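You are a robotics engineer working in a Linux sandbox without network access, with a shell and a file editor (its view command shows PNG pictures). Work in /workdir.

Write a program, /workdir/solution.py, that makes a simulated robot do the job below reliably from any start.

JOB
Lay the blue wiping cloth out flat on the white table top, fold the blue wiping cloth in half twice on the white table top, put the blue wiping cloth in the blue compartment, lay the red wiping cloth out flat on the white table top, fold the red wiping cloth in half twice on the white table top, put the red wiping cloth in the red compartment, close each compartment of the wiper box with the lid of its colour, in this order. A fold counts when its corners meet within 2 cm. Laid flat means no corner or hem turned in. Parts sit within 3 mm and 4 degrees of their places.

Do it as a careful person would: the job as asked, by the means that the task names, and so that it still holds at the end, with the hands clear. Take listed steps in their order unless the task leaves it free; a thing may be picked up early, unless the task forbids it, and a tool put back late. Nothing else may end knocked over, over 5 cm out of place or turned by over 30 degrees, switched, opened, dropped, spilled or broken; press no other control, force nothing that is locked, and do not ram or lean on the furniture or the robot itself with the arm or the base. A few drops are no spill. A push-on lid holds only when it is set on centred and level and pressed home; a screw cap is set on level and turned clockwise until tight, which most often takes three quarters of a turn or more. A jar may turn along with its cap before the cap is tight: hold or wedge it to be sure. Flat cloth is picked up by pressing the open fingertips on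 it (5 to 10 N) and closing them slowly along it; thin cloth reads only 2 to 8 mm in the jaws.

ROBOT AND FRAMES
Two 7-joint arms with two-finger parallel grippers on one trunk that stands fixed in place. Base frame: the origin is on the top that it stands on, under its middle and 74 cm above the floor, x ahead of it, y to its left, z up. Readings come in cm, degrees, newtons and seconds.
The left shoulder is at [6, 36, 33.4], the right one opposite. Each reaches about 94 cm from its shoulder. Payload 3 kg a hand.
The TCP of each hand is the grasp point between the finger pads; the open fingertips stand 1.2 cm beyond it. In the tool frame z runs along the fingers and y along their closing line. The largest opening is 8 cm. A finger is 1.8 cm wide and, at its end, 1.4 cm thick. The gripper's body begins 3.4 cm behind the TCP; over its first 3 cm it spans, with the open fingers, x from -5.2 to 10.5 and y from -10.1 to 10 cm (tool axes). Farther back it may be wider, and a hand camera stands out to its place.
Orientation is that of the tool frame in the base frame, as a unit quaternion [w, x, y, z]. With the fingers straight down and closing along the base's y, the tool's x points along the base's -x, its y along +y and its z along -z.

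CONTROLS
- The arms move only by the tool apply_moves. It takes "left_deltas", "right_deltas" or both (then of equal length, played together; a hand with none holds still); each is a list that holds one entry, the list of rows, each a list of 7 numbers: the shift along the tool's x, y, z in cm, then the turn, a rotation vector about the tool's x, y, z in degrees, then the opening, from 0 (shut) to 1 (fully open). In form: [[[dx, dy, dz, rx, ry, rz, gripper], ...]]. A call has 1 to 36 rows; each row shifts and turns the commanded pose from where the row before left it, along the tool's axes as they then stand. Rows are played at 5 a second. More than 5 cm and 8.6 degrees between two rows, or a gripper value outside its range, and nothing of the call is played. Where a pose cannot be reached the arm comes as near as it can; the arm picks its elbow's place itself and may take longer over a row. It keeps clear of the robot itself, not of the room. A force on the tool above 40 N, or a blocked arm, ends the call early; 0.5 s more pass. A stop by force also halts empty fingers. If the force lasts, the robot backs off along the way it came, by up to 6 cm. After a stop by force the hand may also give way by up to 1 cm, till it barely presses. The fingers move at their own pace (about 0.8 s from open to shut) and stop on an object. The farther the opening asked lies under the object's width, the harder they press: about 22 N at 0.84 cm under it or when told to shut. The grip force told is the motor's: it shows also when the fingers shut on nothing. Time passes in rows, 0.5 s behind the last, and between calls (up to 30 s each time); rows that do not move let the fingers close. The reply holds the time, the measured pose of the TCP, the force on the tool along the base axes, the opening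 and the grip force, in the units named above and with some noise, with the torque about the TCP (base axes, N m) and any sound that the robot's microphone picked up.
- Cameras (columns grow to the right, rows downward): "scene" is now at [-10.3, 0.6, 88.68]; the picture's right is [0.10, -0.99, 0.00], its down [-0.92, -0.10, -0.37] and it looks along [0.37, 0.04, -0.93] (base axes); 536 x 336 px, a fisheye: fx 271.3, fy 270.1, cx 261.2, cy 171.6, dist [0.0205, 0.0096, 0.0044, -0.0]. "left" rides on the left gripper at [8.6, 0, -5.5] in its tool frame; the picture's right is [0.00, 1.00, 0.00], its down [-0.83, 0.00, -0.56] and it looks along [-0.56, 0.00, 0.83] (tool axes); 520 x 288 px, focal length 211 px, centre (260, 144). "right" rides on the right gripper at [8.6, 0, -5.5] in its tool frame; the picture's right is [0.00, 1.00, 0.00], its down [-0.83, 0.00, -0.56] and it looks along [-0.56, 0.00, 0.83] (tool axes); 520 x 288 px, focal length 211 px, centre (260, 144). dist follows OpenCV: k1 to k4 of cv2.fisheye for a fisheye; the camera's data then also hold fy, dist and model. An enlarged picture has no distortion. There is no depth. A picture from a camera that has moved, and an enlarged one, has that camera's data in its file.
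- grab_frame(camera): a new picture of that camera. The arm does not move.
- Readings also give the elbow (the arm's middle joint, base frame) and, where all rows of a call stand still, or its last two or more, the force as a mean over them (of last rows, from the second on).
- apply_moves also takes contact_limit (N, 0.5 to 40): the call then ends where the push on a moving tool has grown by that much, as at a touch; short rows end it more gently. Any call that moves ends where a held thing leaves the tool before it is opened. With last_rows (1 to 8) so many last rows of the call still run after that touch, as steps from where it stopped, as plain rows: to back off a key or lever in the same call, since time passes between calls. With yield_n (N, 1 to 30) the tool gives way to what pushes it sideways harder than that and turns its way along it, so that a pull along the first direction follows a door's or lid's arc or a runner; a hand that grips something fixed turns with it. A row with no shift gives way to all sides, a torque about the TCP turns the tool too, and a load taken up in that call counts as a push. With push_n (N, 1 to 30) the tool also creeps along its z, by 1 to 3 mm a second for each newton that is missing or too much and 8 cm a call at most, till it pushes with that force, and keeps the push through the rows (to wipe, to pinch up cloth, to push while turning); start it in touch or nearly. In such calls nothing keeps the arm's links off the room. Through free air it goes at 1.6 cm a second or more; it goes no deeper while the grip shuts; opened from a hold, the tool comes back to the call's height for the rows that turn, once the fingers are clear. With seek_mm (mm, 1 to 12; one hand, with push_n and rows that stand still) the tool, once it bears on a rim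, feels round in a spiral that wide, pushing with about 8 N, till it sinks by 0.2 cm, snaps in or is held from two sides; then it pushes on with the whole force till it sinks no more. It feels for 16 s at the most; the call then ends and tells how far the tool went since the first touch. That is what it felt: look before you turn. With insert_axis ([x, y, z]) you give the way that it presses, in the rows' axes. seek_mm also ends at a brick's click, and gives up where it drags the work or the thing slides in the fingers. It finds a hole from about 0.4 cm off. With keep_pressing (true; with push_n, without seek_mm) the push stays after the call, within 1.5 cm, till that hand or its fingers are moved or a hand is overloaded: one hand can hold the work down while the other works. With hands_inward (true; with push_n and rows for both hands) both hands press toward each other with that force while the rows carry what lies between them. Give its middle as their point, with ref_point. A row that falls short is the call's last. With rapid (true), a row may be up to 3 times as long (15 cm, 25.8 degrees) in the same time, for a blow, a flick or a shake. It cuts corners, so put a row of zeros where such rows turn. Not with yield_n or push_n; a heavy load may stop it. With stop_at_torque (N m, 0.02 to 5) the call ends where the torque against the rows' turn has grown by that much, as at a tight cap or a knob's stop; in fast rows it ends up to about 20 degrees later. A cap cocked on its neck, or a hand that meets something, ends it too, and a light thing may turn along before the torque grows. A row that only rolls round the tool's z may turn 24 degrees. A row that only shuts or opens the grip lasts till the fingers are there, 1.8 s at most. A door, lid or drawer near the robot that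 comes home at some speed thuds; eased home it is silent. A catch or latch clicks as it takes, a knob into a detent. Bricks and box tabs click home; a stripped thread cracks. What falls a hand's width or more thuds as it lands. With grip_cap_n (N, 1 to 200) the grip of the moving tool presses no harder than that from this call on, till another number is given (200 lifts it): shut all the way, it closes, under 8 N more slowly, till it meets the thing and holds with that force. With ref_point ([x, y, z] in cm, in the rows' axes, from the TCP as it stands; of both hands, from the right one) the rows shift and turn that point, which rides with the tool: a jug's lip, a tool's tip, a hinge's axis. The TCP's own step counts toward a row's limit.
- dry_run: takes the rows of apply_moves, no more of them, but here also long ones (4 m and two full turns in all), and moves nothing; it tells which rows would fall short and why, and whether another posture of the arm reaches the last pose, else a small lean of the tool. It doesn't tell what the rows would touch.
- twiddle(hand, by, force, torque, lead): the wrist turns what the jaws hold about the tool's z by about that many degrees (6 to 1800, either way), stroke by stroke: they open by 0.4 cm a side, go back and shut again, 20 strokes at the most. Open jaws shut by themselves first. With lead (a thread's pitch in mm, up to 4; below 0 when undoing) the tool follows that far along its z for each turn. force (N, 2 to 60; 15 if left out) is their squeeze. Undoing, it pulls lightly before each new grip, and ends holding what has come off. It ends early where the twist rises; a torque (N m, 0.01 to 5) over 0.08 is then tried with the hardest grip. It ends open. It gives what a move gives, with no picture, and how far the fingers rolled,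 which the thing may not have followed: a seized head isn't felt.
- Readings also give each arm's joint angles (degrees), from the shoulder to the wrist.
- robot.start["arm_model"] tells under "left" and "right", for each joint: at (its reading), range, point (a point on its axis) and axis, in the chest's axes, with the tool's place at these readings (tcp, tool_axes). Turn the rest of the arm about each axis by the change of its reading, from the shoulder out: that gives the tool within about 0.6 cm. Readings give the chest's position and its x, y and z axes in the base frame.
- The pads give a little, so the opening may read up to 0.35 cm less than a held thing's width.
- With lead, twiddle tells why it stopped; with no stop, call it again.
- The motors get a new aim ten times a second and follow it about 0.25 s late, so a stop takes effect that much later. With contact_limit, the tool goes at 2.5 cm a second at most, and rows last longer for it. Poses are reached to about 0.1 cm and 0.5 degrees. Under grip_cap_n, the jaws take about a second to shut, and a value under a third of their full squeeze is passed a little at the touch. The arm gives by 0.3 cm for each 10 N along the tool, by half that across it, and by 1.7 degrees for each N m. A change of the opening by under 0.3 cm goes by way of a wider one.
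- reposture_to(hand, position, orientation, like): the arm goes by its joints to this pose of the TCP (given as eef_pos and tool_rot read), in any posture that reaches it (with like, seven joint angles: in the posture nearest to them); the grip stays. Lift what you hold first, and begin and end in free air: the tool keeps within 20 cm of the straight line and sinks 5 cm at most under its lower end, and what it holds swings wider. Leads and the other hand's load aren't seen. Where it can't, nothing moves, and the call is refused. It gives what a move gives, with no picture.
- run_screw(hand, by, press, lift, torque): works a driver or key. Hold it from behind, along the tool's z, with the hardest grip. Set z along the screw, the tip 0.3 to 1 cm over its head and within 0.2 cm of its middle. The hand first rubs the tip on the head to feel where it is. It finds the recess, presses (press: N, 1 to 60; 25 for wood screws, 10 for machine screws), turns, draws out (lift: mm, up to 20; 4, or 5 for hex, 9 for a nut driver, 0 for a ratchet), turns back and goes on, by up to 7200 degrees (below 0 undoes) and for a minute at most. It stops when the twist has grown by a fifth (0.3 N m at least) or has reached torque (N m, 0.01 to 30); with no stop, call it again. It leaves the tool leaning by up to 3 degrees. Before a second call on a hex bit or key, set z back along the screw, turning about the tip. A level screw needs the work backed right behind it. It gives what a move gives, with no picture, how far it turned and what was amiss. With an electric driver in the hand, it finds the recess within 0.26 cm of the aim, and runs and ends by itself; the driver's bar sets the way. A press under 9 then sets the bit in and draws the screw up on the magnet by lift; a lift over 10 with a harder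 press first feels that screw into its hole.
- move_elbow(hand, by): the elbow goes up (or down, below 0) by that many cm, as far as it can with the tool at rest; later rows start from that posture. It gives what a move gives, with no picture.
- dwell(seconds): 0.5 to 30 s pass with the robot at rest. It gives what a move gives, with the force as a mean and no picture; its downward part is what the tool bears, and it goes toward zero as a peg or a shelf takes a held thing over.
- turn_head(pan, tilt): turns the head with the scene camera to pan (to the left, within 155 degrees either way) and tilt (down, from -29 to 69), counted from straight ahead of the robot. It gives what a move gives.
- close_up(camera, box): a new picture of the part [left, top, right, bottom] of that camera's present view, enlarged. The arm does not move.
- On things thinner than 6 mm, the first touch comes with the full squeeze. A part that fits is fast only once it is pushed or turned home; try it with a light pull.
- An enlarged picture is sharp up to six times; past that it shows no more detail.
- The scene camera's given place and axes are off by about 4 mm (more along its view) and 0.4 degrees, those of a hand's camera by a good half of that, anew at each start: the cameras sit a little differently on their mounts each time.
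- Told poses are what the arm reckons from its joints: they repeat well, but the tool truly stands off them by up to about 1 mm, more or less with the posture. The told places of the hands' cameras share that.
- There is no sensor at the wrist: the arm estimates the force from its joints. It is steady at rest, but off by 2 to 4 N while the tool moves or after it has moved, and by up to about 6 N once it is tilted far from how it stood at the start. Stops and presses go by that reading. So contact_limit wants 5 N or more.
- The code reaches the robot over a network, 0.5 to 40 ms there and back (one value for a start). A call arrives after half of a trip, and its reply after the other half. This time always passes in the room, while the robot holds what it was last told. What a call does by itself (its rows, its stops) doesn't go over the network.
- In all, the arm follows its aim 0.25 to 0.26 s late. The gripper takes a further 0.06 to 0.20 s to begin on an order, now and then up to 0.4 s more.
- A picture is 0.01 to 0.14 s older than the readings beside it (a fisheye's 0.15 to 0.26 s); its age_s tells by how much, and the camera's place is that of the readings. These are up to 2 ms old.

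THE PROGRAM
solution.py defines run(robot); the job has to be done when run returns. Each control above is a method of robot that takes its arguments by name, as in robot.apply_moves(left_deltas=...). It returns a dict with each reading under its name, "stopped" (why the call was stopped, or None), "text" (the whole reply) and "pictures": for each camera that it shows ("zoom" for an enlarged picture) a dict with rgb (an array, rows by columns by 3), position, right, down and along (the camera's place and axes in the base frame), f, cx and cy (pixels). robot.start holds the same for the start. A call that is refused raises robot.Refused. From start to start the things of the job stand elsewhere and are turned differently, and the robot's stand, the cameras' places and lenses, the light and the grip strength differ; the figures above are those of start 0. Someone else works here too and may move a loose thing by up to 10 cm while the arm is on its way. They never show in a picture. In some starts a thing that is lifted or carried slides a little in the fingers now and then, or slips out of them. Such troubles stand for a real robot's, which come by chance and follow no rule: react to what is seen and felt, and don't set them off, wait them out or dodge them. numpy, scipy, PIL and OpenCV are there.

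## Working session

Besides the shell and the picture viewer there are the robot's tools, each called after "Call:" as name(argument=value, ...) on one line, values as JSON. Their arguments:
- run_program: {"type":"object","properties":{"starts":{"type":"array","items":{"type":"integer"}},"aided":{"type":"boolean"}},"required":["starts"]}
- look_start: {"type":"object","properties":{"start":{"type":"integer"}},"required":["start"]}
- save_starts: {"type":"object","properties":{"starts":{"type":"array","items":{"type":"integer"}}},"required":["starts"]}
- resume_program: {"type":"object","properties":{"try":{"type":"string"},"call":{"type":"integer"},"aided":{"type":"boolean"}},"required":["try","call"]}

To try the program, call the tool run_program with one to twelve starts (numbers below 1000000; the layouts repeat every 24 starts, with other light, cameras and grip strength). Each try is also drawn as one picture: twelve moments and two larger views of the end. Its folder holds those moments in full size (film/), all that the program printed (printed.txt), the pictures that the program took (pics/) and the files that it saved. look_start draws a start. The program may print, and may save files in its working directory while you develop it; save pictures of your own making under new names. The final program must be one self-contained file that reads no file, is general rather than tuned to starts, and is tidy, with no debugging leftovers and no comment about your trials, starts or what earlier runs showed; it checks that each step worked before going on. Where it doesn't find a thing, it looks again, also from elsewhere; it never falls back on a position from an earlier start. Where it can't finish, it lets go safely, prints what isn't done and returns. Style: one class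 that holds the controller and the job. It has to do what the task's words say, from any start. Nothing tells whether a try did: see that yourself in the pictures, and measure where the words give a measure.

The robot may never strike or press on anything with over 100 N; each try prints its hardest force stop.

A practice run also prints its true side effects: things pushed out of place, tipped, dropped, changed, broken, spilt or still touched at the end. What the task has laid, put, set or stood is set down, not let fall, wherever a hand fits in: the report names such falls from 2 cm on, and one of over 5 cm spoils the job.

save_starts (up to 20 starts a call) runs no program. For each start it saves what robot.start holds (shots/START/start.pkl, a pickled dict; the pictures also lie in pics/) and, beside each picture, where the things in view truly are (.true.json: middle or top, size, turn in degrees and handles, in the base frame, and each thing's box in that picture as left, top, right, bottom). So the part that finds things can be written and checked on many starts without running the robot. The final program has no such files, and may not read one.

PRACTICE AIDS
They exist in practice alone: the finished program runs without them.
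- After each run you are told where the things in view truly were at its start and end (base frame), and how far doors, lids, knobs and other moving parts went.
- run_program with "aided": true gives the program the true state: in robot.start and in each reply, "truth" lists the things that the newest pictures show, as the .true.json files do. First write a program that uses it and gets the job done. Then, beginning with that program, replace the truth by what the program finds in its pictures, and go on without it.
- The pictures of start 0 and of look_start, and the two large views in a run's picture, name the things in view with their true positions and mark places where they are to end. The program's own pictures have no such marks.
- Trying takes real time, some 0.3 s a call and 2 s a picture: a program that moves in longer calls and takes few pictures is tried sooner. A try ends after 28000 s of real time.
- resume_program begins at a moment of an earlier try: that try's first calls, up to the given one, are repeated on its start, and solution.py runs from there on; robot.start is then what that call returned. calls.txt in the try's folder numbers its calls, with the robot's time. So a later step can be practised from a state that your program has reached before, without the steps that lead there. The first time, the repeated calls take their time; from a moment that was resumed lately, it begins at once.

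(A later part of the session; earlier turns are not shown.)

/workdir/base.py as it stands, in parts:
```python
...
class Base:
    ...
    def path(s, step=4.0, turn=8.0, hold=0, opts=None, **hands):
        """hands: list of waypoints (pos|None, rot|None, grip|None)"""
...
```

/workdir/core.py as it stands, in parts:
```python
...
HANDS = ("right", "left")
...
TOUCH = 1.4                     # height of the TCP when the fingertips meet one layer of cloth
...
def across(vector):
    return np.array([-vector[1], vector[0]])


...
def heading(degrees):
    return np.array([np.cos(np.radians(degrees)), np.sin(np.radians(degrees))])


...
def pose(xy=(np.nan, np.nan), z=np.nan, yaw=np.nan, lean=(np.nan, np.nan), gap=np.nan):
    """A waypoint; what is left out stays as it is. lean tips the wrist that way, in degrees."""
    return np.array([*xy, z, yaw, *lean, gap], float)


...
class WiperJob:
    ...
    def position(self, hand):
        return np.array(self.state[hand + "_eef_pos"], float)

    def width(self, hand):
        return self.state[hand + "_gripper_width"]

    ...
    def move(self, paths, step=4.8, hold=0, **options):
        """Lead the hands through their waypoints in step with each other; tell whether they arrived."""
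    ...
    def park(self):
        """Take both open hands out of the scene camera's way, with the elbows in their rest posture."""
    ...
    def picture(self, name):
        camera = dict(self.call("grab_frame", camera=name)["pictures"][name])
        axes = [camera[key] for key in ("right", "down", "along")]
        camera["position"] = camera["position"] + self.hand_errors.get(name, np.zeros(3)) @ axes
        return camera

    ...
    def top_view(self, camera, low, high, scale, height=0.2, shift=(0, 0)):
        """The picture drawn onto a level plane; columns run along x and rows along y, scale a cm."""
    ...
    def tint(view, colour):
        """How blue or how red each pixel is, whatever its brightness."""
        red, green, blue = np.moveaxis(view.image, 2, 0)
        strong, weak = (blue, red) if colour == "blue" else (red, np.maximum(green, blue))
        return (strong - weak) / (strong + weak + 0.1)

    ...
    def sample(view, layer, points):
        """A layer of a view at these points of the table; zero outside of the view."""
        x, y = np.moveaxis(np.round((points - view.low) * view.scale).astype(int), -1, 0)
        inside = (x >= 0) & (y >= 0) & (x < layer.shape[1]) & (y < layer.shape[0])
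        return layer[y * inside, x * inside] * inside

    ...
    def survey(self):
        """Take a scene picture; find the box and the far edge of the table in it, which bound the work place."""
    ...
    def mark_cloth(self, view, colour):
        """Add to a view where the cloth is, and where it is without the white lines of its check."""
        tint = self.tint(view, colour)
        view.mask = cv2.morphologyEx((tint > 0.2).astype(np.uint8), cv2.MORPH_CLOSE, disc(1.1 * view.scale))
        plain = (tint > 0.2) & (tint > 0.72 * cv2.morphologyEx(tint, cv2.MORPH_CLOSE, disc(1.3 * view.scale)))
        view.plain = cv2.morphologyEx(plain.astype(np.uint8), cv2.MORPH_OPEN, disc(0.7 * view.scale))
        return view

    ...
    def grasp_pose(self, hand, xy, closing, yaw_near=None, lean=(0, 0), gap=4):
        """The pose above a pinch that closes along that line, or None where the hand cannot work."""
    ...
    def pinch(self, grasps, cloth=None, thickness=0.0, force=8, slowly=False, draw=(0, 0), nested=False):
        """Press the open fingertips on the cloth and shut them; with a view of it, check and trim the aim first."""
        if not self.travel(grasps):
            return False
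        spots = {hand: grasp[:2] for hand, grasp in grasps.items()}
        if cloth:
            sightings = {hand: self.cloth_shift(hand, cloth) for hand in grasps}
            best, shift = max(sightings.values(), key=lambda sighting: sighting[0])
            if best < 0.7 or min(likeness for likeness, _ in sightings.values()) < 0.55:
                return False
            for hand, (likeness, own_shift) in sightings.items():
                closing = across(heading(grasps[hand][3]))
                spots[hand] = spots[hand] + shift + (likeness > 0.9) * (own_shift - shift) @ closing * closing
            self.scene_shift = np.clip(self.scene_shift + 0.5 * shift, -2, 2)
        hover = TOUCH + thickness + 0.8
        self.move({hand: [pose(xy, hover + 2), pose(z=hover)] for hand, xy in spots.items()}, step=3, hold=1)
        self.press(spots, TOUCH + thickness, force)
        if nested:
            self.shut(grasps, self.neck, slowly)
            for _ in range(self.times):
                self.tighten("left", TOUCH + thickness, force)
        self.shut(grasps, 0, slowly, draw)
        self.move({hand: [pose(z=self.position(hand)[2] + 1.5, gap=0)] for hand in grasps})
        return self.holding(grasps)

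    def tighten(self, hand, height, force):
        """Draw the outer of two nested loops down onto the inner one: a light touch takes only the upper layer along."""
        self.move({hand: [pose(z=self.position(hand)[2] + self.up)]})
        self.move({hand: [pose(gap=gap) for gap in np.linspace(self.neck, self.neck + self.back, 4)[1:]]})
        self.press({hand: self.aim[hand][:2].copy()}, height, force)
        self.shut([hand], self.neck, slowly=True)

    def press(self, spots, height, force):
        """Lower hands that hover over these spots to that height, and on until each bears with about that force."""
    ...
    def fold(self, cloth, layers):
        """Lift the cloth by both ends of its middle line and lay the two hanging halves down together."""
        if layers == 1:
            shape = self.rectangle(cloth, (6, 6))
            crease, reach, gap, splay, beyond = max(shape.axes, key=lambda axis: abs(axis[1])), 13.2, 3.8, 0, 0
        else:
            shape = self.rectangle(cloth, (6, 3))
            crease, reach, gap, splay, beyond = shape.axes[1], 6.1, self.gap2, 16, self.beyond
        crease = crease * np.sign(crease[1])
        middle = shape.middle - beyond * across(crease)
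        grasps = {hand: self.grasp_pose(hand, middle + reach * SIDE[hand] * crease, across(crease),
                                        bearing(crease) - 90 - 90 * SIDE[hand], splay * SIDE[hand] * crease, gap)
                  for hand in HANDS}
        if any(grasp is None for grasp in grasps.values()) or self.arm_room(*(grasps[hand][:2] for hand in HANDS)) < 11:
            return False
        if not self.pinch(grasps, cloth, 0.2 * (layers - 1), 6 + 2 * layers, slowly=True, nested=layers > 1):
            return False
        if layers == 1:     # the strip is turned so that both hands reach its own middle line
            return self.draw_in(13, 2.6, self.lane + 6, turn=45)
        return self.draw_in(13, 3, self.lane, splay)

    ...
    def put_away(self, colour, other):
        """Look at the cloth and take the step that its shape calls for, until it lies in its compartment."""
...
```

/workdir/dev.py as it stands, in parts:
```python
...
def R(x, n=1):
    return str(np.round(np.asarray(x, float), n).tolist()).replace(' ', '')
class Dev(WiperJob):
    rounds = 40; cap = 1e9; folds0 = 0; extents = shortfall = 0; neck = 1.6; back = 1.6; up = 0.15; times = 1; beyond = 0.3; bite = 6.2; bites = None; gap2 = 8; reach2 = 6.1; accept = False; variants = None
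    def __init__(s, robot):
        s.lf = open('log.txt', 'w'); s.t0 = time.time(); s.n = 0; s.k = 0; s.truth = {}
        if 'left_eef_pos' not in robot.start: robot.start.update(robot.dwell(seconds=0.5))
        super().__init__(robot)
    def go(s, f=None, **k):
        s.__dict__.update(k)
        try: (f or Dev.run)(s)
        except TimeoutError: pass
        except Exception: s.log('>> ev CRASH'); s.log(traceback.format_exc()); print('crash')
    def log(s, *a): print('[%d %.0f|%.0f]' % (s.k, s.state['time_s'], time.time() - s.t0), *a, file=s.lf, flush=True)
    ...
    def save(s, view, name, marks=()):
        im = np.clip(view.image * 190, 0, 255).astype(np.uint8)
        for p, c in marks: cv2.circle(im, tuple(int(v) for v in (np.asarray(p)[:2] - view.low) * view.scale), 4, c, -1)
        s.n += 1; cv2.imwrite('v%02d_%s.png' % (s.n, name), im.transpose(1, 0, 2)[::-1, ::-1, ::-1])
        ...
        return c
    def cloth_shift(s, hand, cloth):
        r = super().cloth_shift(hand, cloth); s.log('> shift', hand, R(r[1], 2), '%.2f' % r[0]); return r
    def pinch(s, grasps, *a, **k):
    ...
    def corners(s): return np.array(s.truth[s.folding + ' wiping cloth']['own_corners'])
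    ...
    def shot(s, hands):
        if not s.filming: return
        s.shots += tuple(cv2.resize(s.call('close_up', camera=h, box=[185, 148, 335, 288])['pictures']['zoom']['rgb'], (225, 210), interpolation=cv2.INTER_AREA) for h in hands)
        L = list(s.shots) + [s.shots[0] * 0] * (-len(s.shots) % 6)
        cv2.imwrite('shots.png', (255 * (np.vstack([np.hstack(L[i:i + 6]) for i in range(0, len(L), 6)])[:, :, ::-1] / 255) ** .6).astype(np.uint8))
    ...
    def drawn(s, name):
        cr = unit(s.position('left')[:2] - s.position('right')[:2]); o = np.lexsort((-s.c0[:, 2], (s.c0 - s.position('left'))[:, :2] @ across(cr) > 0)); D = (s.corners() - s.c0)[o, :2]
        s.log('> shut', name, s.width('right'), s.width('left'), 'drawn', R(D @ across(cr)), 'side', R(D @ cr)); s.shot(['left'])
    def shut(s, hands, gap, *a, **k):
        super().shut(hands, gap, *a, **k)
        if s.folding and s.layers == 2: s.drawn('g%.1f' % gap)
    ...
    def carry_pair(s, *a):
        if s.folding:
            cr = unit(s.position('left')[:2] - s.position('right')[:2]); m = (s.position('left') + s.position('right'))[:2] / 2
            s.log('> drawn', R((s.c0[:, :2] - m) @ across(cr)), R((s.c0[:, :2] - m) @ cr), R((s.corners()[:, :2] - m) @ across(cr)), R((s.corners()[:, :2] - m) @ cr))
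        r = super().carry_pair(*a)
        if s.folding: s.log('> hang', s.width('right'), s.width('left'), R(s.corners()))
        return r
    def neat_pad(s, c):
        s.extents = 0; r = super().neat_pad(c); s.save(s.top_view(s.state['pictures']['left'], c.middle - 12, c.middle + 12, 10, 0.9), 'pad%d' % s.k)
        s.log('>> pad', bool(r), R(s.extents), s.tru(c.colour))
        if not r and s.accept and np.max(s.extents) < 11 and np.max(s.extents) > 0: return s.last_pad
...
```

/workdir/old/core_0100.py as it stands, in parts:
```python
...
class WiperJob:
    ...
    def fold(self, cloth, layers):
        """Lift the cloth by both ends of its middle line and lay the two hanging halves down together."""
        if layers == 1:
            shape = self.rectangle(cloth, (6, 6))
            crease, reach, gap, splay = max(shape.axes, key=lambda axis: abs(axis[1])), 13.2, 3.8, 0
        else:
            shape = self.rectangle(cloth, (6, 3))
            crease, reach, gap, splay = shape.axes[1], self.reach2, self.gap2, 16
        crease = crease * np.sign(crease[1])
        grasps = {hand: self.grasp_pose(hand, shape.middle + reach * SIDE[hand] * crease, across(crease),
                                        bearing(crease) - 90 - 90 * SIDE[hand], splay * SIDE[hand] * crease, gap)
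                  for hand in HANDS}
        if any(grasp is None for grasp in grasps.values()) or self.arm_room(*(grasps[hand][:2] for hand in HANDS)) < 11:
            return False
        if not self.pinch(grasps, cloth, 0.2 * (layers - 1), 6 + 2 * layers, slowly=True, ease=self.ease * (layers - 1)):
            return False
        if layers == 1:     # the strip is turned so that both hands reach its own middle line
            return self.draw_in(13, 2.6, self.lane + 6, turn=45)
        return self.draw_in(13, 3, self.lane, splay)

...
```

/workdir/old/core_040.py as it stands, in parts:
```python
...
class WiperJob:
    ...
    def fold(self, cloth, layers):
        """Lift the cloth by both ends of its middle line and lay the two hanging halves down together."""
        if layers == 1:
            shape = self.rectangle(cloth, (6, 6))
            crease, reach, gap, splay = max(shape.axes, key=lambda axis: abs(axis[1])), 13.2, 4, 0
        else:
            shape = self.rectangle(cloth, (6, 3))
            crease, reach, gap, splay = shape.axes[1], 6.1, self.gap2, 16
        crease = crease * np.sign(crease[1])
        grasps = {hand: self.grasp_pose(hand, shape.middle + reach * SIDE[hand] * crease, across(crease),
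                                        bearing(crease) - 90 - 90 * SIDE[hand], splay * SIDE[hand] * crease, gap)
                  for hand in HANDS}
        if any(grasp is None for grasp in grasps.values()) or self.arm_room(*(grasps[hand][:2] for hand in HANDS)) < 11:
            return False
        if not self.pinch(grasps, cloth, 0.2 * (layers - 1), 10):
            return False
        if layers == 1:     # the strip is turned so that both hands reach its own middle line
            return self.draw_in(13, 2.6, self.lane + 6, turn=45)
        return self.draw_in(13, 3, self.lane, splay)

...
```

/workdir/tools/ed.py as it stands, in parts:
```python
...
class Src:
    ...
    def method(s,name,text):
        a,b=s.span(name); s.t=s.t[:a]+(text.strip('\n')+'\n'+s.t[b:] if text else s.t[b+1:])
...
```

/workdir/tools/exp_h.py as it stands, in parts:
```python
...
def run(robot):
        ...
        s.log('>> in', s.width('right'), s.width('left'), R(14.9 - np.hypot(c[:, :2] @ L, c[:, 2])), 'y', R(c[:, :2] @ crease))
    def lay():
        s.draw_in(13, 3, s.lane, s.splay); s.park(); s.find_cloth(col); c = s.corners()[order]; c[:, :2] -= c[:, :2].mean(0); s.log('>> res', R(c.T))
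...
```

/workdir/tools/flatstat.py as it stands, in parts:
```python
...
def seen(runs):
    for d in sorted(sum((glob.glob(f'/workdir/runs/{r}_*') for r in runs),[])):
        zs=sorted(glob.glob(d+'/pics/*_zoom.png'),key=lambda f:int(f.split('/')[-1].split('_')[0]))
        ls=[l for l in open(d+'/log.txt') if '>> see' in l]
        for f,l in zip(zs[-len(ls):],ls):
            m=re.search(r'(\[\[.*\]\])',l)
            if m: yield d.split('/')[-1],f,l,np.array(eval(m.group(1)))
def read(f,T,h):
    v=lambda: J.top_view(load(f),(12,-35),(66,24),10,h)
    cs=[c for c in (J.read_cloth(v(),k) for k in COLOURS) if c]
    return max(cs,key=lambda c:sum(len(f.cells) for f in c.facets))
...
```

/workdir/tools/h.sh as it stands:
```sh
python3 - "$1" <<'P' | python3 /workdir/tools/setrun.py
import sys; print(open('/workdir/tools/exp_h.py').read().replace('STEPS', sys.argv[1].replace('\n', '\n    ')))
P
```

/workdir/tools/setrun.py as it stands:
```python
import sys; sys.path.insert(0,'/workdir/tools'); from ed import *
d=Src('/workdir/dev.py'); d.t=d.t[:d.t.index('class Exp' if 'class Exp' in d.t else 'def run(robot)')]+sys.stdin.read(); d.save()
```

View /workdir/view/p0.png

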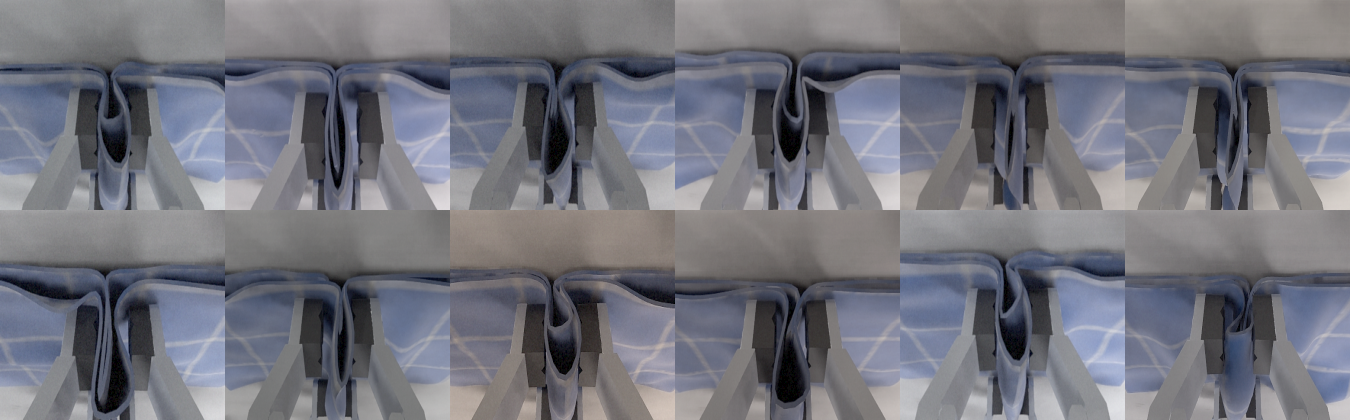

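```bash
cd /workdir; sed -i 's/self.scene_shift + 0.5 \* shift/self.scene_shift + 0.7 * shift/' core.py; python3 tools/setrun.py <<'E'
def run(robot):
    def f(s): s.park(); s.survey(); s.put_away('blue', None)
    Dev(robot).go(f, folds0=1, rounds=2, cap=300, accept=True, filming=True, variants=dict(up=(0.2,), beyond=(0.35,)))
E
```

```text
(no output)
```

Call:
resume_program(try="040_start3", call=97, aided=true)

```text
start 3: the program ran to its end; ended at 289 s after 48 calls; force stops 0; side effects: none; picture: runs/069_start3/film.png
truly, at the start (base frame, cm): blue wiping cloth middle [48.5, -15.3, 1.8], its own corners [[47.1, -16.9, 0.1], [41.3, -9.3, 3.0], [44.9, -18.1, 5.2], [58.4, -21.1, 0.1]], 25% lying open; white table top top [19.5, 11.0, 0.0], turned 90.0 degrees; blue compartment top [48.3, 39.0, 0.4], turned 90.0 degrees; red wiping cloth middle [22.5, -16.7, 1.5], its own corners [[23.2, -27.4, 0.1], [26.2, -18.1, 0.1], [31.3, -6.5, 0.1], [14.7, -11.4, 0.1]], 32% lying open; red compartment top [28.7, 39.0, 0.4], turned 90.0 degrees; blue lid middle [14.7, 65.6, 1.8], turned 129.0 degrees; red lid middle [48.7, 61.6, 1.8], turned 94.0 degrees
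truly, at the end (base frame, cm): blue wiping cloth middle [48.3, 40.0, 0.8], its own corners [[54.4, 31.8, 1.0], [55.6, 34.1, 1.8], [54.7, 32.6, 0.5], [54.5, 32.2, 0.6]], 27% lying open; white table top top [19.5, 11.0, 0.0], turned 90.0 degrees; blue compartment top [48.3, 39.0, 0.4], turned 90.0 degrees; red wiping cloth middle [47.6, -47.1, 2.2], its own corners [[45.8, -52.2, 0.1], [52.6, -44.9, 0.1], [56.3, -51.2, 0.5], [48.3, -45.9, 0.2]], 19% lying open; red compartment top [28.7, 39.0, 0.4], turned 90.0 degrees; blue lid middle [14.7, 65.6, 1.8], turned 129.0 degrees; red lid middle [48.7, 61.6, 1.8], turned 94.0 degrees; wiper box middle [38.5, 39.0, 2.5], turned 90.0 degrees
```

```bash
cd /workdir; grep -v " app " runs/069_start3/log.txt | cut -c1-170;  python3 tools/hang.py 2 069
```

```text
[2 206|3] > survey 27.2 62.0
[3 206|4] > survey 27.2 62.0
[4 206|5] >> see v01 area 409 [18] (6, 3) lack 1.0 exc 0.6 open 0.51 top 0.8 pair 0.4 all 29.8 [[55.9,-9.6,0.5],[55.9,-9.4,0.7],[36.1,12.7,0.5],[36.3,12.4,0.4]]
[4 206|5] >> fold2 0.2 0.35
[6 210|10] > shift right [0.32,0.66] 0.99
[7 210|11] > shift left [0.54,1.22] 0.99
[11 224|57] > shut g1.6 1.59 1.59 drawn [3.0,3.0,-3.6,-3.4] side [0.1,0.1,0.5,0.5]
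[17 230|80] > shut g1.6 1.59 1.53 drawn [3.2,3.3,-3.7,-3.6] side [0.2,0.3,0.6,0.7]
[19 232|87] >> STOP stopped in row 2 (left hand): the held thing left the tool; the commanded pose is now the 
[20 233|92] > shut g0.0 0.39 0.48 drawn [5.3,3.2,-3.7,-3.5] side [1.0,0.5,0.5,0.4]
[22 234|97] >> pinch True r [36,-8,41] w0.39 l [45,-0,-139] w0.45
[22 234|97] > drawn [-14.7,-14.6,15.1,14.8] [6.2,6.3,6.9,6.9] [-11.4,-9.2,11.6,11.4] [6.7,7.5,6.8,6.9]
[23 238|112] > hang 0.39 0.42 [[66.2,2.8,3.0],[66.9,3.9,5.1],[64.2,3.3,3.5],[64.9,3.0,3.6]]
[28 252|146] rep r [52.92,-43.97,17.01] F [1.0,0.0,-0.0] w 3.99 q [-12,3,3,142,-0,35,-100]
[29 252|148] > survey 27.2 62.0
[30 252|149] >> see v02 area 197 [8] (3, 3) lack 1.3 exc 0.1 open 0.26 top 2.1 pair 1.3 all 2.0 [[57.3,2.7,0.5],[55.6,3.6,1.1],[56.1,3.7,0.1],[56.2,3.3,0.2]]
[32 257|153] >> pad True [7.0,7.5,7.9,7.4] open 0.26 top 2.1 pair 1.3 all 2.0 [[57.3,2.7,0.5],[55.6,3.6,1.1],[56.1,3.7,0.1],[56.2,3.3,0.2]]
[32 257|153] > bite 6.2
[34 260|157] >> seat [48.26,38.79,-0.05,18.32] wiper box [38.5,39.0,2.5] yaw 90.0 tilt 0
[36 265|162] > shift left [0.22,0.26] 0.98
[43 273|185] >> pinch True l [43,-4,93] w0.66
[48 289|240] >> seat [48.25,38.8,0.06,18.34] wiper box [38.5,39.0,2.5] yaw 90.0 tilt 0
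[48 289|240] >> inbox False [9.3,9.7] open 0.27 top 2.8 pair 2.2 all 2.7 [[54.4,31.8,1.0],[55.6,34.1,1.8],[54.7,32.6,0.5],[54.5,32.2,0.6]]
069_3@4 0.2/0.35 0.39 0.42 in [3.6,1.5,1.9,2.1] y [1.5,0.4,0.9,0.6] xy 1.9 x [-0.7,1.0,-0.2,-0.1] y [0.3,-0.6,0.4,-0.0] z [1.1,0.5,0.1,0.2]
```

```bash
cd /workdir; grep " app " runs/069_start3/log.txt | cut -c1-75 | sed -n 7,30p
```

```text
[9 212|16] app r [36.93,-7.27,1.63] F [-1.0,-0.0,1.0] w 7.98 q [42,27,1,156
[9 212|16] app l [45.9,1.03,1.69] F [2.0,-0.0,3.0] w 8.01 q [10,37,26,126,-
[10 213|19] app r [36.95,-7.26,1.59] F [-2.0,-1.0,8.0] w 7.98 q [43,27,1,15
[10 213|19] app l [45.97,0.98,1.67] F [1.0,-1.0,8.0] w 7.98 q [10,37,26,126
[11 224|57] app r [36.96,-7.22,1.59] F [-0.0,-0.0,8.0] w 1.59 q [42,27,1,15
[11 224|57] app l [45.98,0.97,1.67] F [1.0,-2.0,8.0] w 1.59 q [10,37,27,126
[13 225|61] app l [45.85,0.98,1.86] F [1.0,-2.0,-0.0] w 1.59 q [10,36,27,12
[14 226|65] app l [45.85,0.97,1.86] F [1.0,-2.0,-0.0] w 3.21 q [10,36,27,12
[15 227|67] app l [45.96,1.07,1.73] F [-0.0,-2.0,1.0] w 3.21 q [10,37,27,12
[16 227|69] app l [45.96,1.03,1.67] F [-2.0,-2.0,6.0] w 3.21 q [10,37,27,12
[17 230|80] app l [46.0,1.03,1.67] F [0.0,-1.0,9.0] w 1.53 q [10,37,27,126,
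[19 232|87] app r [36.95,-7.2,1.64] F [-1.0,0.0,3.0] w 0.69 q [42,27,1,156,
[19 232|87] app l [46.0,1.06,1.69] F [0.0,-2.0,2.0] w 1.83 q [10,37,27,126,
[20 233|92] app r [36.95,-7.23,1.61] F [-1.0,1.0,8.0] w 0.39 q [42,27,1,156
[20 233|92] app l [46.0,1.01,1.66] F [-0.0,-1.0,11.0] w 0.48 q [9,37,27,126
[22 234|97] app r [36.91,-7.22,3.1] F [-1.0,0.0,-0.0] w 0.39 q [43,24,1,157
[22 234|97] app l [45.81,1.09,3.09] F [-0.0,-2.0,0.0] w 0.45 q [8,35,29,127
[23 238|112] app r [66.0,-9.87,16.43] F [0.0,1.0,-1.0] w 0.39 q [-21,34,44,
[23 238|112] app l [66.05,2.39,16.39] F [-2.0,-1.0,-0.0] w 0.42 q [12,31,17
[24 241|130] app r [45.05,-9.79,2.99] F [-1.0,-1.0,1.0] w 0.39 q [44,32,-15
[24 241|130] app l [45.04,2.27,2.99] F [1.0,-3.0,2.0] w 0.42 q [42,32,1,144
[25 243|137] app r [39.01,-9.71,2.69] F [-0.0,-0.0,0.0] w 3.21 q [-5,29,27,
[25 243|137] app l [39.0,2.1,2.75] F [3.0,-2.0,1.0] w 3.24 q [13,30,27,146,
[26 245|140] app r [52.89,-9.68,11.02] F [0.0,-0.0,0.0] w 3.21 q [-35,37,57
```

View /workdir/runs/069_start3/shots.png

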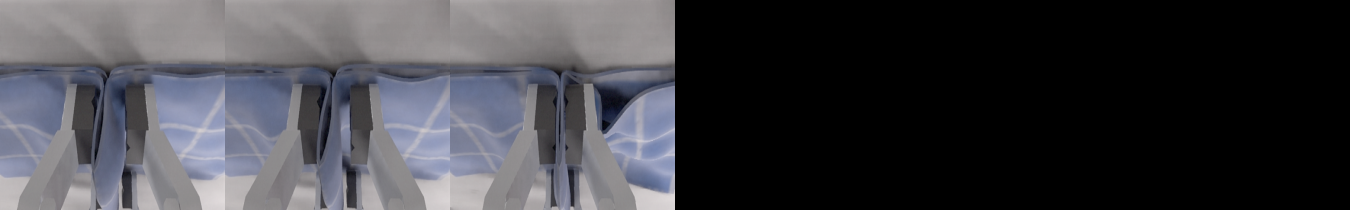

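```bash
cd /workdir; python3 - <<'E'
import sys; sys.path.insert(0,'tools'); from ed import *
s=Src()
s.rep("""                self.tighten("left", TOUCH + thickness, force)
        self.shut(grasps, 0, slowly, draw)
""","""                self.tighten("left", TOUCH + thickness, force)
            if self.lift:
                self.move({hand: [pose(z=self.position(hand)[2] + self.lift)] for hand in grasps})
            self.move({hand: [pose(gap=0)] for hand in grasps})
        else:
            self.shut(grasps, 0, slowly, draw)
""")
s.save()
d=Src('/workdir/dev.py')
d.rep("times = 1;","times = 1; lift = 0.3; stop_at_hang = False;")
d.rep("        r = super().carry_pair(*a)\n","        if s.folding and s.layers == 2: s.drawn('up')\n        r = super().carry_pair(*a)\n")
d.rep("R(s.corners()))\n        return r","R(s.corners()))\n        if s.folding and s.layers == 2:\n            s.shot(['left']); c = s.corners()[s.order] - s.position('left'); s.log('>> in', R(14.9 - np.hypot(c[:, 0], c[:, 2])))\n            if s.stop_at_hang: raise TimeoutError\n        return r")
d.rep("; o = np.lexsort((","; s.order = o = np.lexsort((")
d.save()
E
python3 tools/setrun.py <<'E'
def run(robot):
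    def f(s): s.park(); s.survey(); s.put_away('blue', None)
    Dev(robot).go(f, folds0=1, rounds=1, stop_at_hang=True, filming=True, variants=dict(up=(0.2,), beyond=(0.35,), lift=(0.3,)))
E
```

```text
(no output)
```

Call:
resume_program(try="040_start3", call=97, aided=true)

```text
start 3: the program ran to its end; ended at 238 s after 24 calls; force stops 0; side effects: wiper blue is still touched; picture: runs/070_start3/film.png
truly, at the start (base frame, cm): blue wiping cloth middle [48.5, -15.3, 1.8], its own corners [[47.1, -16.9, 0.1], [41.3, -9.3, 3.0], [44.9, -18.1, 5.2], [58.4, -21.1, 0.1]], 25% lying open; white table top top [19.5, 11.0, 0.0], turned 90.0 degrees; blue compartment top [48.3, 39.0, 0.4], turned 90.0 degrees; red wiping cloth middle [22.5, -16.7, 1.5], its own corners [[23.2, -27.4, 0.1], [26.2, -18.1, 0.1], [31.3, -6.5, 0.1], [14.7, -11.4, 0.1]], 32% lying open; red compartment top [28.7, 39.0, 0.4], turned 90.0 degrees; blue lid middle [14.7, 65.6, 1.8], turned 129.0 degrees; red lid middle [48.7, 61.6, 1.8], turned 94.0 degrees
truly, at the end (base frame, cm): blue wiping cloth middle [66.2, -3.6, 10.2], its own corners [[66.7, 3.1, 3.1], [68.2, 4.1, 5.0], [65.0, 3.3, 3.3], [65.4, 3.1, 3.3]], 7% lying open; white table top top [19.5, 11.0, 0.0], turned 90.0 degrees; blue compartment top [48.3, 39.0, 0.4], turned 90.0 degrees; red wiping cloth middle [47.6, -47.1, 2.2], its own corners [[45.8, -52.2, 0.1], [52.6, -44.9, 0.1], [56.3, -51.2, 0.5], [48.3, -45.9, 0.2]], 19% lying open; red compartment top [28.7, 39.0, 0.4], turned 90.0 degrees; blue lid middle [14.7, 65.6, 1.8], turned 129.0 degrees; red lid middle [48.7, 61.6, 1.8], turned 94.0 degrees
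```

```bash
cd /workdir; grep -E "shut|STOP|>> in|CRASH" runs/070_start3/log.txt | cut -c1-170
```

```text
[11 221|43] > shut g1.6 1.59 1.56 drawn [3.2,3.2,-3.6,-3.4] side [0.2,0.2,0.5,0.5]
[17 232|85] > shut g1.6 1.59 1.56 drawn [3.6,3.3,-4.1,-3.9] side [0.4,0.1,0.8,0.8]
[21 234|95] > shut up 0.39 0.75 drawn [4.6,3.6,-3.6,-3.3] side [1.1,0.7,0.1,0.0]
[24 238|112] >> in [3.1,1.4,1.6,1.6]
```

View /workdir/runs/070_start3/shots.png

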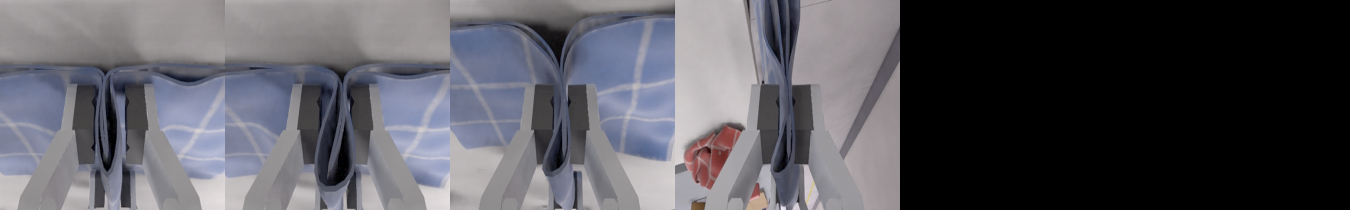

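```bash
cd /workdir; python3 - <<'E'
import sys; sys.path.insert(0,'tools'); from ed import *
s=Src()
s.method('cloth_shift','''
    def sight_cloth(self, hand, cloth):
        """A top view by the hand's camera, with how well it knows the cloth again and how far off from where it was seen."""
        xy = self.aim[hand][:2]
        view = self.mark_cloth(self.top_view(self.picture(hand), xy - 7, xy + 6.95, 10, cloth.height), cloth.colour)
        expected = cv2.getRectSubPix(cloth.plain.astype(np.float32), (190, 190), tuple((xy - 0.05 - cloth.low) * 10))
        blurred = [cv2.GaussianBlur(layer.astype(np.float32), (0, 0), 2.5) for layer in (expected, view.plain)]
        match = cv2.resize(cv2.matchTemplate(*blurred, cv2.TM_CCOEFF_NORMED), (255, 255), interpolation=cv2.INTER_CUBIC)
        _, view.likeness, _, place = cv2.minMaxLoc(match)
        view.shift = (127 - np.array(place)) / 50
        return view

    def line_offset(self, view, colour, spot, closing):
        """How far from the spot, along the closing line, the white line lies that runs between the fingers."""
        offsets = np.linspace(-0.9, 0.9, 37)
        points = spot + offsets[:, None] * closing + np.linspace(-0.5, 0.5, 9)[:, None, None] * across(closing)
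        tints = self.sample(view, self.tint(view, colour), points).mean(0)
        return np.average(offsets, weights=np.maximum(np.median(tints) - tints, 1e-3) ** 2)

    def true_spots(self, grasps, cloth, on_line):
        """Where the hands' cameras see the spots that were chosen in a view of the cloth; None if it has moved."""
        views = {hand: self.sight_cloth(hand, cloth) for hand in grasps}
        best = max(views.values(), key=lambda view: view.likeness)
        if best.likeness < 0.7 or min(view.likeness for view in views.values()) < 0.55:
            return None
        self.scene_shift = np.clip(self.scene_shift + 0.7 * best.shift, -2, 2)
        spots = {}
        for hand, view in views.items():
            closing = across(heading(grasps[hand][3]))
            spot = grasps[hand][:2] + best.shift + (view.likeness > 0.9) * (view.shift - best.shift) @ closing * closing
            spots[hand] = spot + (on_line and self.line_offset(view, cloth.colour, spot, closing)) * closing
        return spots
''')
a=s.t.index("        spots = {hand: grasp[:2] for hand, grasp in grasps.items()}\n        if cloth:"); b=s.t.index("        hover = TOUCH")
s.t=s.t[:a]+"""        spots = self.true_spots(grasps, cloth, slowly) if cloth else {hand: grasp[:2] for hand, grasp in grasps.items()}
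        if not spots:
            return False
"""+s.t[b:]
s.rep("crease, reach, gap, splay, beyond = max(shape.axes, key=lambda axis: abs(axis[1])), 13.2, 3.8, 0, 0","crease, reach, gap, splay = max(shape.axes, key=lambda axis: abs(axis[1])), 13.2, 3.8, 0")
s.rep("crease, reach, gap, splay, beyond = shape.axes[1], 6.1, self.gap2, 16, self.beyond","crease, reach, gap, splay = shape.axes[1], 6.1, self.gap2, 16")
s.rep("        middle = shape.middle - beyond * across(crease)\n        grasps = {hand: self.grasp_pose(hand, middle + reach","        grasps = {hand: self.grasp_pose(hand, shape.middle + reach")
s.save()
d=Src('/workdir/dev.py')
d.rep("""    def cloth_shift(s, hand, cloth):
        r = super().cloth_shift(hand, cloth); s.log('> shift', hand, R(r[1], 2), '%.2f' % r[0]); return r""","""    def sight_cloth(s, hand, cloth):
        r = super().sight_cloth(hand, cloth); s.log('> shift', hand, R(r.shift, 2), '%.2f' % r.likeness); return r
    def line_offset(s, *a):
        r = super().line_offset(*a); s.log('> line %.2f' % r); return r""")
d.save()
E
python3 tools/setrun.py <<'E'
def run(robot):
    def f(s): s.park(); s.survey(); s.put_away('blue', None)
    Dev(robot).go(f, folds0=1, rounds=1, stop_at_hang=True, filming=True, variants=dict(up=(0.2,), lift=(0.3,)))
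E
```

```text
(no output)
```

Call:
resume_program(try="040_start3", call=97, aided=true)

```text
start 3: the program ran to its end; ended at 237 s after 24 calls; force stops 0; side effects: wiper blue is still touched; picture: runs/071_start3/film.png
truly, at the start (base frame, cm): blue wiping cloth middle [48.5, -15.3, 1.8], its own corners [[47.1, -16.9, 0.1], [41.3, -9.3, 3.0], [44.9, -18.1, 5.2], [58.4, -21.1, 0.1]], 25% lying open; white table top top [19.5, 11.0, 0.0], turned 90.0 degrees; blue compartment top [48.3, 39.0, 0.4], turned 90.0 degrees; red wiping cloth middle [22.5, -16.7, 1.5], its own corners [[23.2, -27.4, 0.1], [26.2, -18.1, 0.1], [31.3, -6.5, 0.1], [14.7, -11.4, 0.1]], 32% lying open; red compartment top [28.7, 39.0, 0.4], turned 90.0 degrees; blue lid middle [14.7, 65.6, 1.8], turned 129.0 degrees; red lid middle [48.7, 61.6, 1.8], turned 94.0 degrees
truly, at the end (base frame, cm): blue wiping cloth middle [66.0, -3.4, 10.4], its own corners [[65.9, 2.4, 2.2], [67.5, 3.6, 4.1], [65.3, 4.0, 4.8], [65.6, 3.2, 5.3]], 9% lying open; white table top top [19.5, 11.0, 0.0], turned 90.0 degrees; blue compartment top [48.3, 39.0, 0.4], turned 90.0 degrees; red wiping cloth middle [47.6, -47.1, 2.2], its own corners [[45.8, -52.2, 0.1], [52.6, -44.9, 0.1], [56.3, -51.2, 0.5], [48.3, -45.9, 0.2]], 19% lying open; red compartment top [28.7, 39.0, 0.4], turned 90.0 degrees; blue lid middle [14.7, 65.6, 1.8], turned 129.0 degrees; red lid middle [48.7, 61.6, 1.8], turned 94.0 degrees
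```

```bash
cd /workdir; grep -E "shut|STOP|>> in|CRASH|line" runs/071_start3/log.txt | cut -c1-170
```

```text
[7 210|10] > line -0.07
[7 210|10] > line -0.10
[11 220|36] > shut g1.6 1.56 1.62 drawn [3.0,2.8,-3.6,-3.5] side [0.0,-0.1,0.5,0.6]
[17 226|54] > shut g1.6 1.59 1.38 drawn [3.5,3.1,-4.4,-4.3] side [0.4,0.2,1.0,0.9]
[21 233|78] > shut up 0.39 0.51 drawn [4.5,3.4,-4.8,-4.6] side [1.2,0.6,1.4,1.3]
[24 237|94] >> in [2.3,0.5,3.1,3.6]
```

View /workdir/runs/071_start3/shots.png

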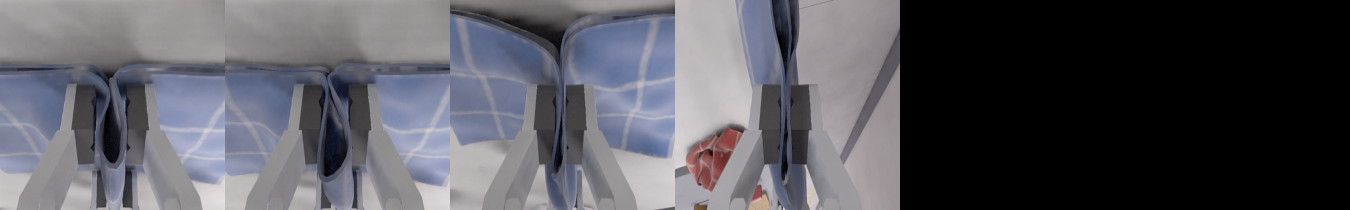

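```bash
cd /workdir; python3 - <<'E'
t=open('tools/exp_h.py').read()
t=t.replace("    def lay():","""    def again(gap, hands=HANDS, F=10):
        s.move({h: [pose(z=z0[h] + 0.9), pose(gap=gap)] for h in hands}); s.press({h: s.aim[h][:2].copy() for h in hands}, 1.6, F)
    def shut(hands=HANDS): s.move({h: [pose(gap=0)] for h in hands})
    def lay():""")
open('tools/exp_h.py','w').write(t)
E
bash tools/h.sh "begin((6,3.7)); s.to(Lh,2); s.look('2'); s.to(Lh,.9); shut(Lh); s.look('shut'); s.to(Lh,3.7); s.look('open'); again(6.2,Lh); s.look('wide'); s.to(HANDS,4.5); s.look('4.5'); s.to(HANDS,2.8); s.look('2.8'); s.to(HANDS,1.3); s.look('1.3'); shut(); s.look('shut'); up(1.5,1.5); s.look('up'); hang()"
```

```text
(no output)
```

Call:
resume_program(try="040_start3", call=97, aided=true)

```text
start 3: the program ran to its end; ended at 238 s after 30 calls; force stops 0; side effects: wiper blue is still touched; picture: runs/072_start3/film.png
truly, at the start (base frame, cm): blue wiping cloth middle [48.5, -15.3, 1.8], its own corners [[47.1, -16.9, 0.1], [41.3, -9.3, 3.0], [44.9, -18.1, 5.2], [58.4, -21.1, 0.1]], 25% lying open; white table top top [19.5, 11.0, 0.0], turned 90.0 degrees; blue compartment top [48.3, 39.0, 0.4], turned 90.0 degrees; red wiping cloth middle [22.5, -16.7, 1.5], its own corners [[23.2, -27.4, 0.1], [26.2, -18.1, 0.1], [31.3, -6.5, 0.1], [14.7, -11.4, 0.1]], 32% lying open; red compartment top [28.7, 39.0, 0.4], turned 90.0 degrees; blue lid middle [14.7, 65.6, 1.8], turned 129.0 degrees; red lid middle [48.7, 61.6, 1.8], turned 94.0 degrees
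truly, at the end (base frame, cm): blue wiping cloth middle [41.3, -3.0, 11.2], its own corners [[47.2, 0.6, 3.4], [48.9, 0.6, 5.5], [45.7, 1.7, 5.1], [45.3, 0.6, 3.5]], 8% lying open; white table top top [19.5, 11.0, 0.0], turned 90.0 degrees; blue compartment top [48.3, 39.0, 0.4], turned 90.0 degrees; red wiping cloth middle [47.6, -47.1, 2.2], its own corners [[45.8, -52.2, 0.1], [52.6, -44.9, 0.1], [56.3, -51.2, 0.5], [48.3, -45.9, 0.2]], 19% lying open; red compartment top [28.7, 39.0, 0.4], turned 90.0 degrees; blue lid middle [14.7, 65.6, 1.8], turned 129.0 degrees; red lid middle [48.7, 61.6, 1.8], turned 94.0 degrees; wiper box middle [38.5, 39.0, 2.5], turned 90.0 degrees
```

```bash
cd /workdir; grep -E "> T|>> in|>> res|STOP" runs/072_start3/log.txt; cat > tools/small.py <<'E'
import sys,cv2
im=cv2.imread(sys.argv[1]); cv2.imwrite('/workdir/view/s.png',cv2.resize(im,None,fx=.7,fy=.7,interpolation=cv2.INTER_AREA))
E
python3 tools/small.py runs/072_start3/shots.png
```

```text
[8 217|23] > T 2 6.0 1.83 [0.8,0.6,-1.1,-1.0] [0.7,0.5,1.0,1.0]
[11 219|30] > T shut 6.0 0.24 [1.8,0.6,-2.0,-1.0] [1.2,0.5,1.5,1.0]
[13 222|38] > T open 6.0 3.69 [1.0,-0.1,-1.1,-0.3] [0.6,-0.1,0.8,0.4]
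[17 225|48] > T wide 6.0 6.18 [0.8,-0.1,-1.1,-0.3] [0.6,-0.1,0.9,0.4]
[19 228|56] > T 4.5 4.32 4.44 [1.4,0.6,-2.0,-1.3] [0.5,0.0,1.0,0.7]
[21 231|64] > T 2.8 2.76 2.79 [2.0,1.5,-2.8,-2.2] [0.3,-0.0,1.1,0.9]
[23 233|72] > T 1.3 1.26 1.23 [2.5,1.8,-3.5,-2.5] [0.2,-0.3,1.0,0.6]
[25 234|76] > T shut 0.33 0.39 [2.9,2.1,-3.7,-2.4] [0.5,-0.1,0.7,0.2]
[27 235|82] > T up 0.33 0.39 [3.2,2.1,-3.4,-2.1] [0.6,0.1,0.2,-0.5]
[30 238|93] >> in 0.33 0.39 [2.1,0.1,1.9,0.3] y [2.2,0.9,0.5,-0.5]
```

View /workdir/view/s.png

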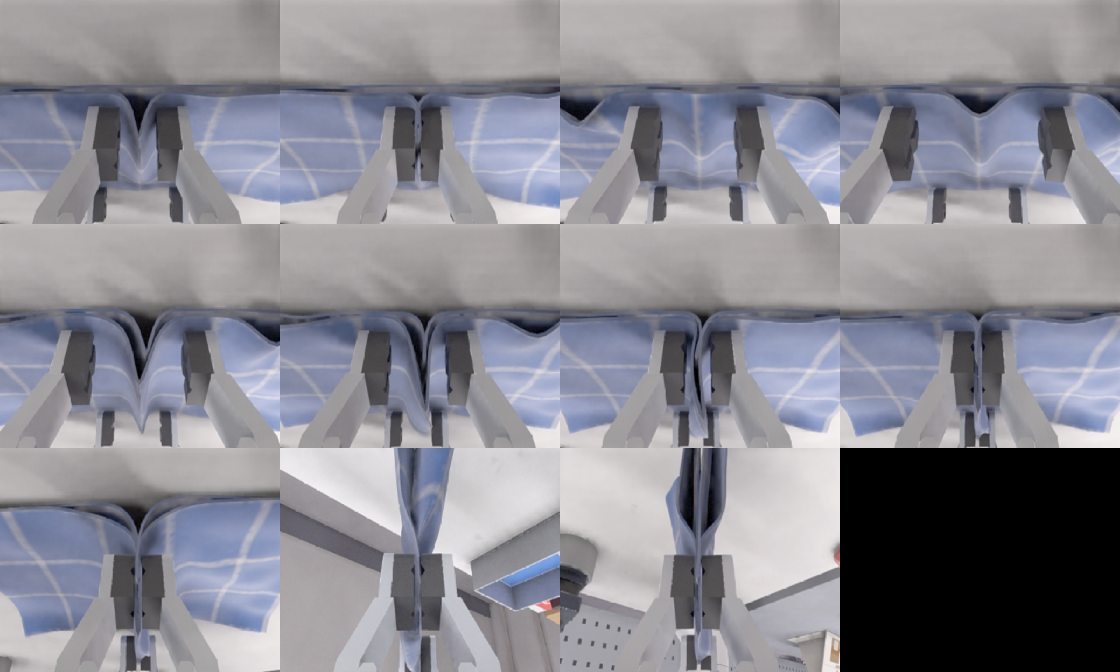

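```bash
cd /workdir; bash tools/h.sh "begin((8,3.7)); s.to(Lh,1.2); s.look('1.2'); s.to(Lh,3.7); up(None,.1); s.to(Lh,8); s.press({h: s.aim[h][:2].copy() for h in Lh},1.6,10); s.look('wide'); s.to(HANDS,5.5); s.look('5.5'); s.to(HANDS,1.6); s.look('1.6'); up(.35,.35); shut(); s.look('shut'); up(1.5,1.5); s.look('up'); hang()"
```

```text
(no output)
```

Call:
resume_program(try="040_start3", call=97, aided=true)

```text
start 3: the program ran to its end; ended at 254 s after 26 calls; force stops 0; side effects: wiper blue is still touched; picture: runs/073_start3/film.png
truly, at the start (base frame, cm): blue wiping cloth middle [48.5, -15.3, 1.8], its own corners [[47.1, -16.9, 0.1], [41.3, -9.3, 3.0], [44.9, -18.1, 5.2], [58.4, -21.1, 0.1]], 25% lying open; white table top top [19.5, 11.0, 0.0], turned 90.0 degrees; blue compartment top [48.3, 39.0, 0.4], turned 90.0 degrees; red wiping cloth middle [22.5, -16.7, 1.5], its own corners [[23.2, -27.4, 0.1], [26.2, -18.1, 0.1], [31.3, -6.5, 0.1], [14.7, -11.4, 0.1]], 32% lying open; red compartment top [28.7, 39.0, 0.4], turned 90.0 degrees; blue lid middle [14.7, 65.6, 1.8], turned 129.0 degrees; red lid middle [48.7, 61.6, 1.8], turned 94.0 degrees
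truly, at the end (base frame, cm): blue wiping cloth middle [41.3, -2.8, 11.5], its own corners [[46.1, 1.2, 3.9], [48.1, 0.4, 5.8], [45.9, 2.9, 5.1], [45.6, 2.0, 4.2]], 7% lying open; white table top top [19.5, 11.0, 0.0], turned 90.0 degrees; blue compartment top [48.3, 39.0, 0.4], turned 90.0 degrees; red wiping cloth middle [47.6, -47.1, 2.2], its own corners [[45.8, -52.2, 0.1], [52.6, -44.9, 0.1], [56.3, -51.2, 0.5], [48.3, -45.9, 0.2]], 19% lying open; red compartment top [28.7, 39.0, 0.4], turned 90.0 degrees; blue lid middle [14.7, 65.6, 1.8], turned 129.0 degrees; red lid middle [48.7, 61.6, 1.8], turned 94.0 degrees; wiper box middle [38.5, 39.0, 2.5], turned 90.0 degrees
```

```bash
cd /workdir; cat > tools/r.sh <<'E'
d=$(ls -d /workdir/runs/* | tail -1); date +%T; grep -E "> T|>> in|>> res|STOP|CRASH|> shut" $d/log.txt | cut -c1-120; python3 /workdir/tools/small.py $d/shots.png
E
bash tools/r.sh
```

```text
01:25:42
[8 218|32] > T 1.2 7.98 1.11 [1.0,0.5,-1.6,-1.2] [0.8,0.5,1.2,1.1]
[14 229|67] > T wide 7.98 7.98 [0.3,-0.2,-0.7,-0.3] [0.3,-0.1,0.5,0.4]
[16 242|107] > T 5.5 5.46 5.46 [1.4,1.1,-1.9,-1.7] [0.2,0.0,0.6,0.5]
[18 248|125] > T 1.6 1.56 1.53 [3.3,2.9,-3.8,-3.5] [0.1,-0.1,0.7,0.7]
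[21 250|132] > T shut 0.39 0.39 [2.8,2.5,-3.0,-2.3] [-0.1,-0.4,0.4,0.1]
[23 251|137] > T up 0.39 0.39 [3.1,2.7,-3.6,-2.8] [-0.1,-0.4,0.7,0.5]
[26 254|148] >> in 0.39 0.39 [2.4,0.6,1.8,0.9] y [1.6,0.7,1.6,0.8]
```

View /workdir/view/s.png

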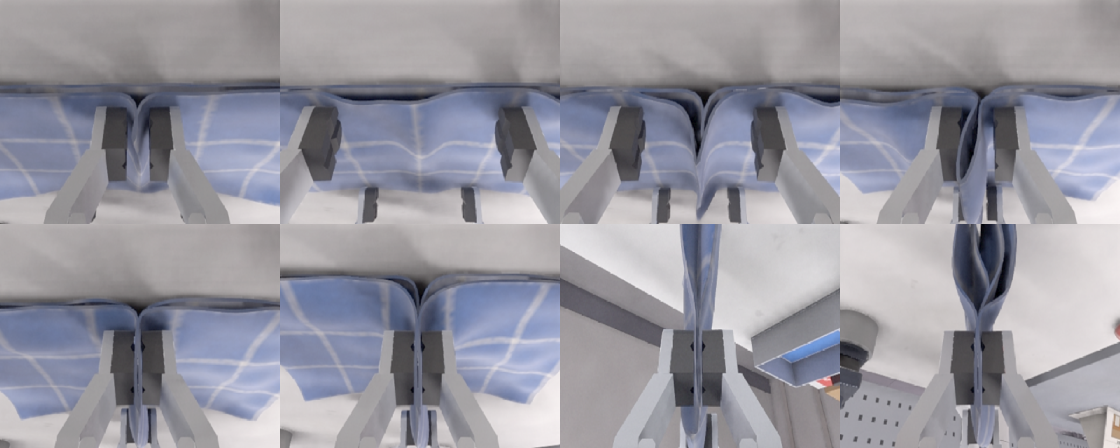

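```bash
cd /workdir; python3 - <<'E'
t=open('tools/exp_h.py').read()
t=t.replace("    def lay():","""    def prs(hands=Lh, F=10): s.press({h: s.aim[h][:2].copy() for h in hands}, 1.6, F)
    def opn(g, hands=Lh): s.move({h: [pose(gap=g)] for h in hands})
    def say(name): D = (s.corners() - s.c0)[s.order, :2]; s.log('> T', name, s.width('right'), s.width('left'), R(D @ L), s.state['left_eef_pos'][2], s.state['left_wrist_force'][2])
    def lay():""")
open('tools/exp_h.py','w').write(t)
E
bash tools/h.sh "begin((7.5,3.7)); s.to(Lh,1.5); say('1.5'); s.to(Lh,3.7); up(None,.1); opn(7.5); prs(); say('wide'); s.to(HANDS,1.8); s.look('1.8'); up(None,.12); s.to(Lh,3.6); s.look('back'); prs(); s.to(Lh,1.8); s.look('1.8'); shut(); say('shut'); up(1.5,1.5); s.look('up'); hang()"
```

```text
(no output)
```

Call:
resume_program(try="040_start3", call=97, aided=true)

```text
start 3: the program ran to its end; ended at 251 s after 27 calls; force stops 0; side effects: wiper blue is still touched; picture: runs/074_start3/film.png
truly, at the start (base frame, cm): blue wiping cloth middle [48.5, -15.3, 1.8], its own corners [[47.1, -16.9, 0.1], [41.3, -9.3, 3.0], [44.9, -18.1, 5.2], [58.4, -21.1, 0.1]], 25% lying open; white table top top [19.5, 11.0, 0.0], turned 90.0 degrees; blue compartment top [48.3, 39.0, 0.4], turned 90.0 degrees; red wiping cloth middle [22.5, -16.7, 1.5], its own corners [[23.2, -27.4, 0.1], [26.2, -18.1, 0.1], [31.3, -6.5, 0.1], [14.7, -11.4, 0.1]], 32% lying open; red compartment top [28.7, 39.0, 0.4], turned 90.0 degrees; blue lid middle [14.7, 65.6, 1.8], turned 129.0 degrees; red lid middle [48.7, 61.6, 1.8], turned 94.0 degrees
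truly, at the end (base frame, cm): blue wiping cloth middle [41.1, -3.1, 11.5], its own corners [[45.7, 0.4, 3.5], [47.6, 0.3, 5.4], [45.5, 2.8, 5.0], [45.0, 1.3, 3.8]], 7% lying open; white table top top [19.5, 11.0, 0.0], turned 90.0 degrees; blue compartment top [48.3, 39.0, 0.4], turned 90.0 degrees; red wiping cloth middle [47.6, -47.1, 2.2], its own corners [[45.8, -52.2, 0.1], [52.6, -44.9, 0.1], [56.3, -51.2, 0.5], [48.3, -45.9, 0.2]], 19% lying open; red compartment top [28.7, 39.0, 0.4], turned 90.0 degrees; blue lid middle [14.7, 65.6, 1.8], turned 129.0 degrees; red lid middle [48.7, 61.6, 1.8], turned 94.0 degrees; wiper box middle [38.5, 39.0, 2.5], turned 90.0 degrees
```

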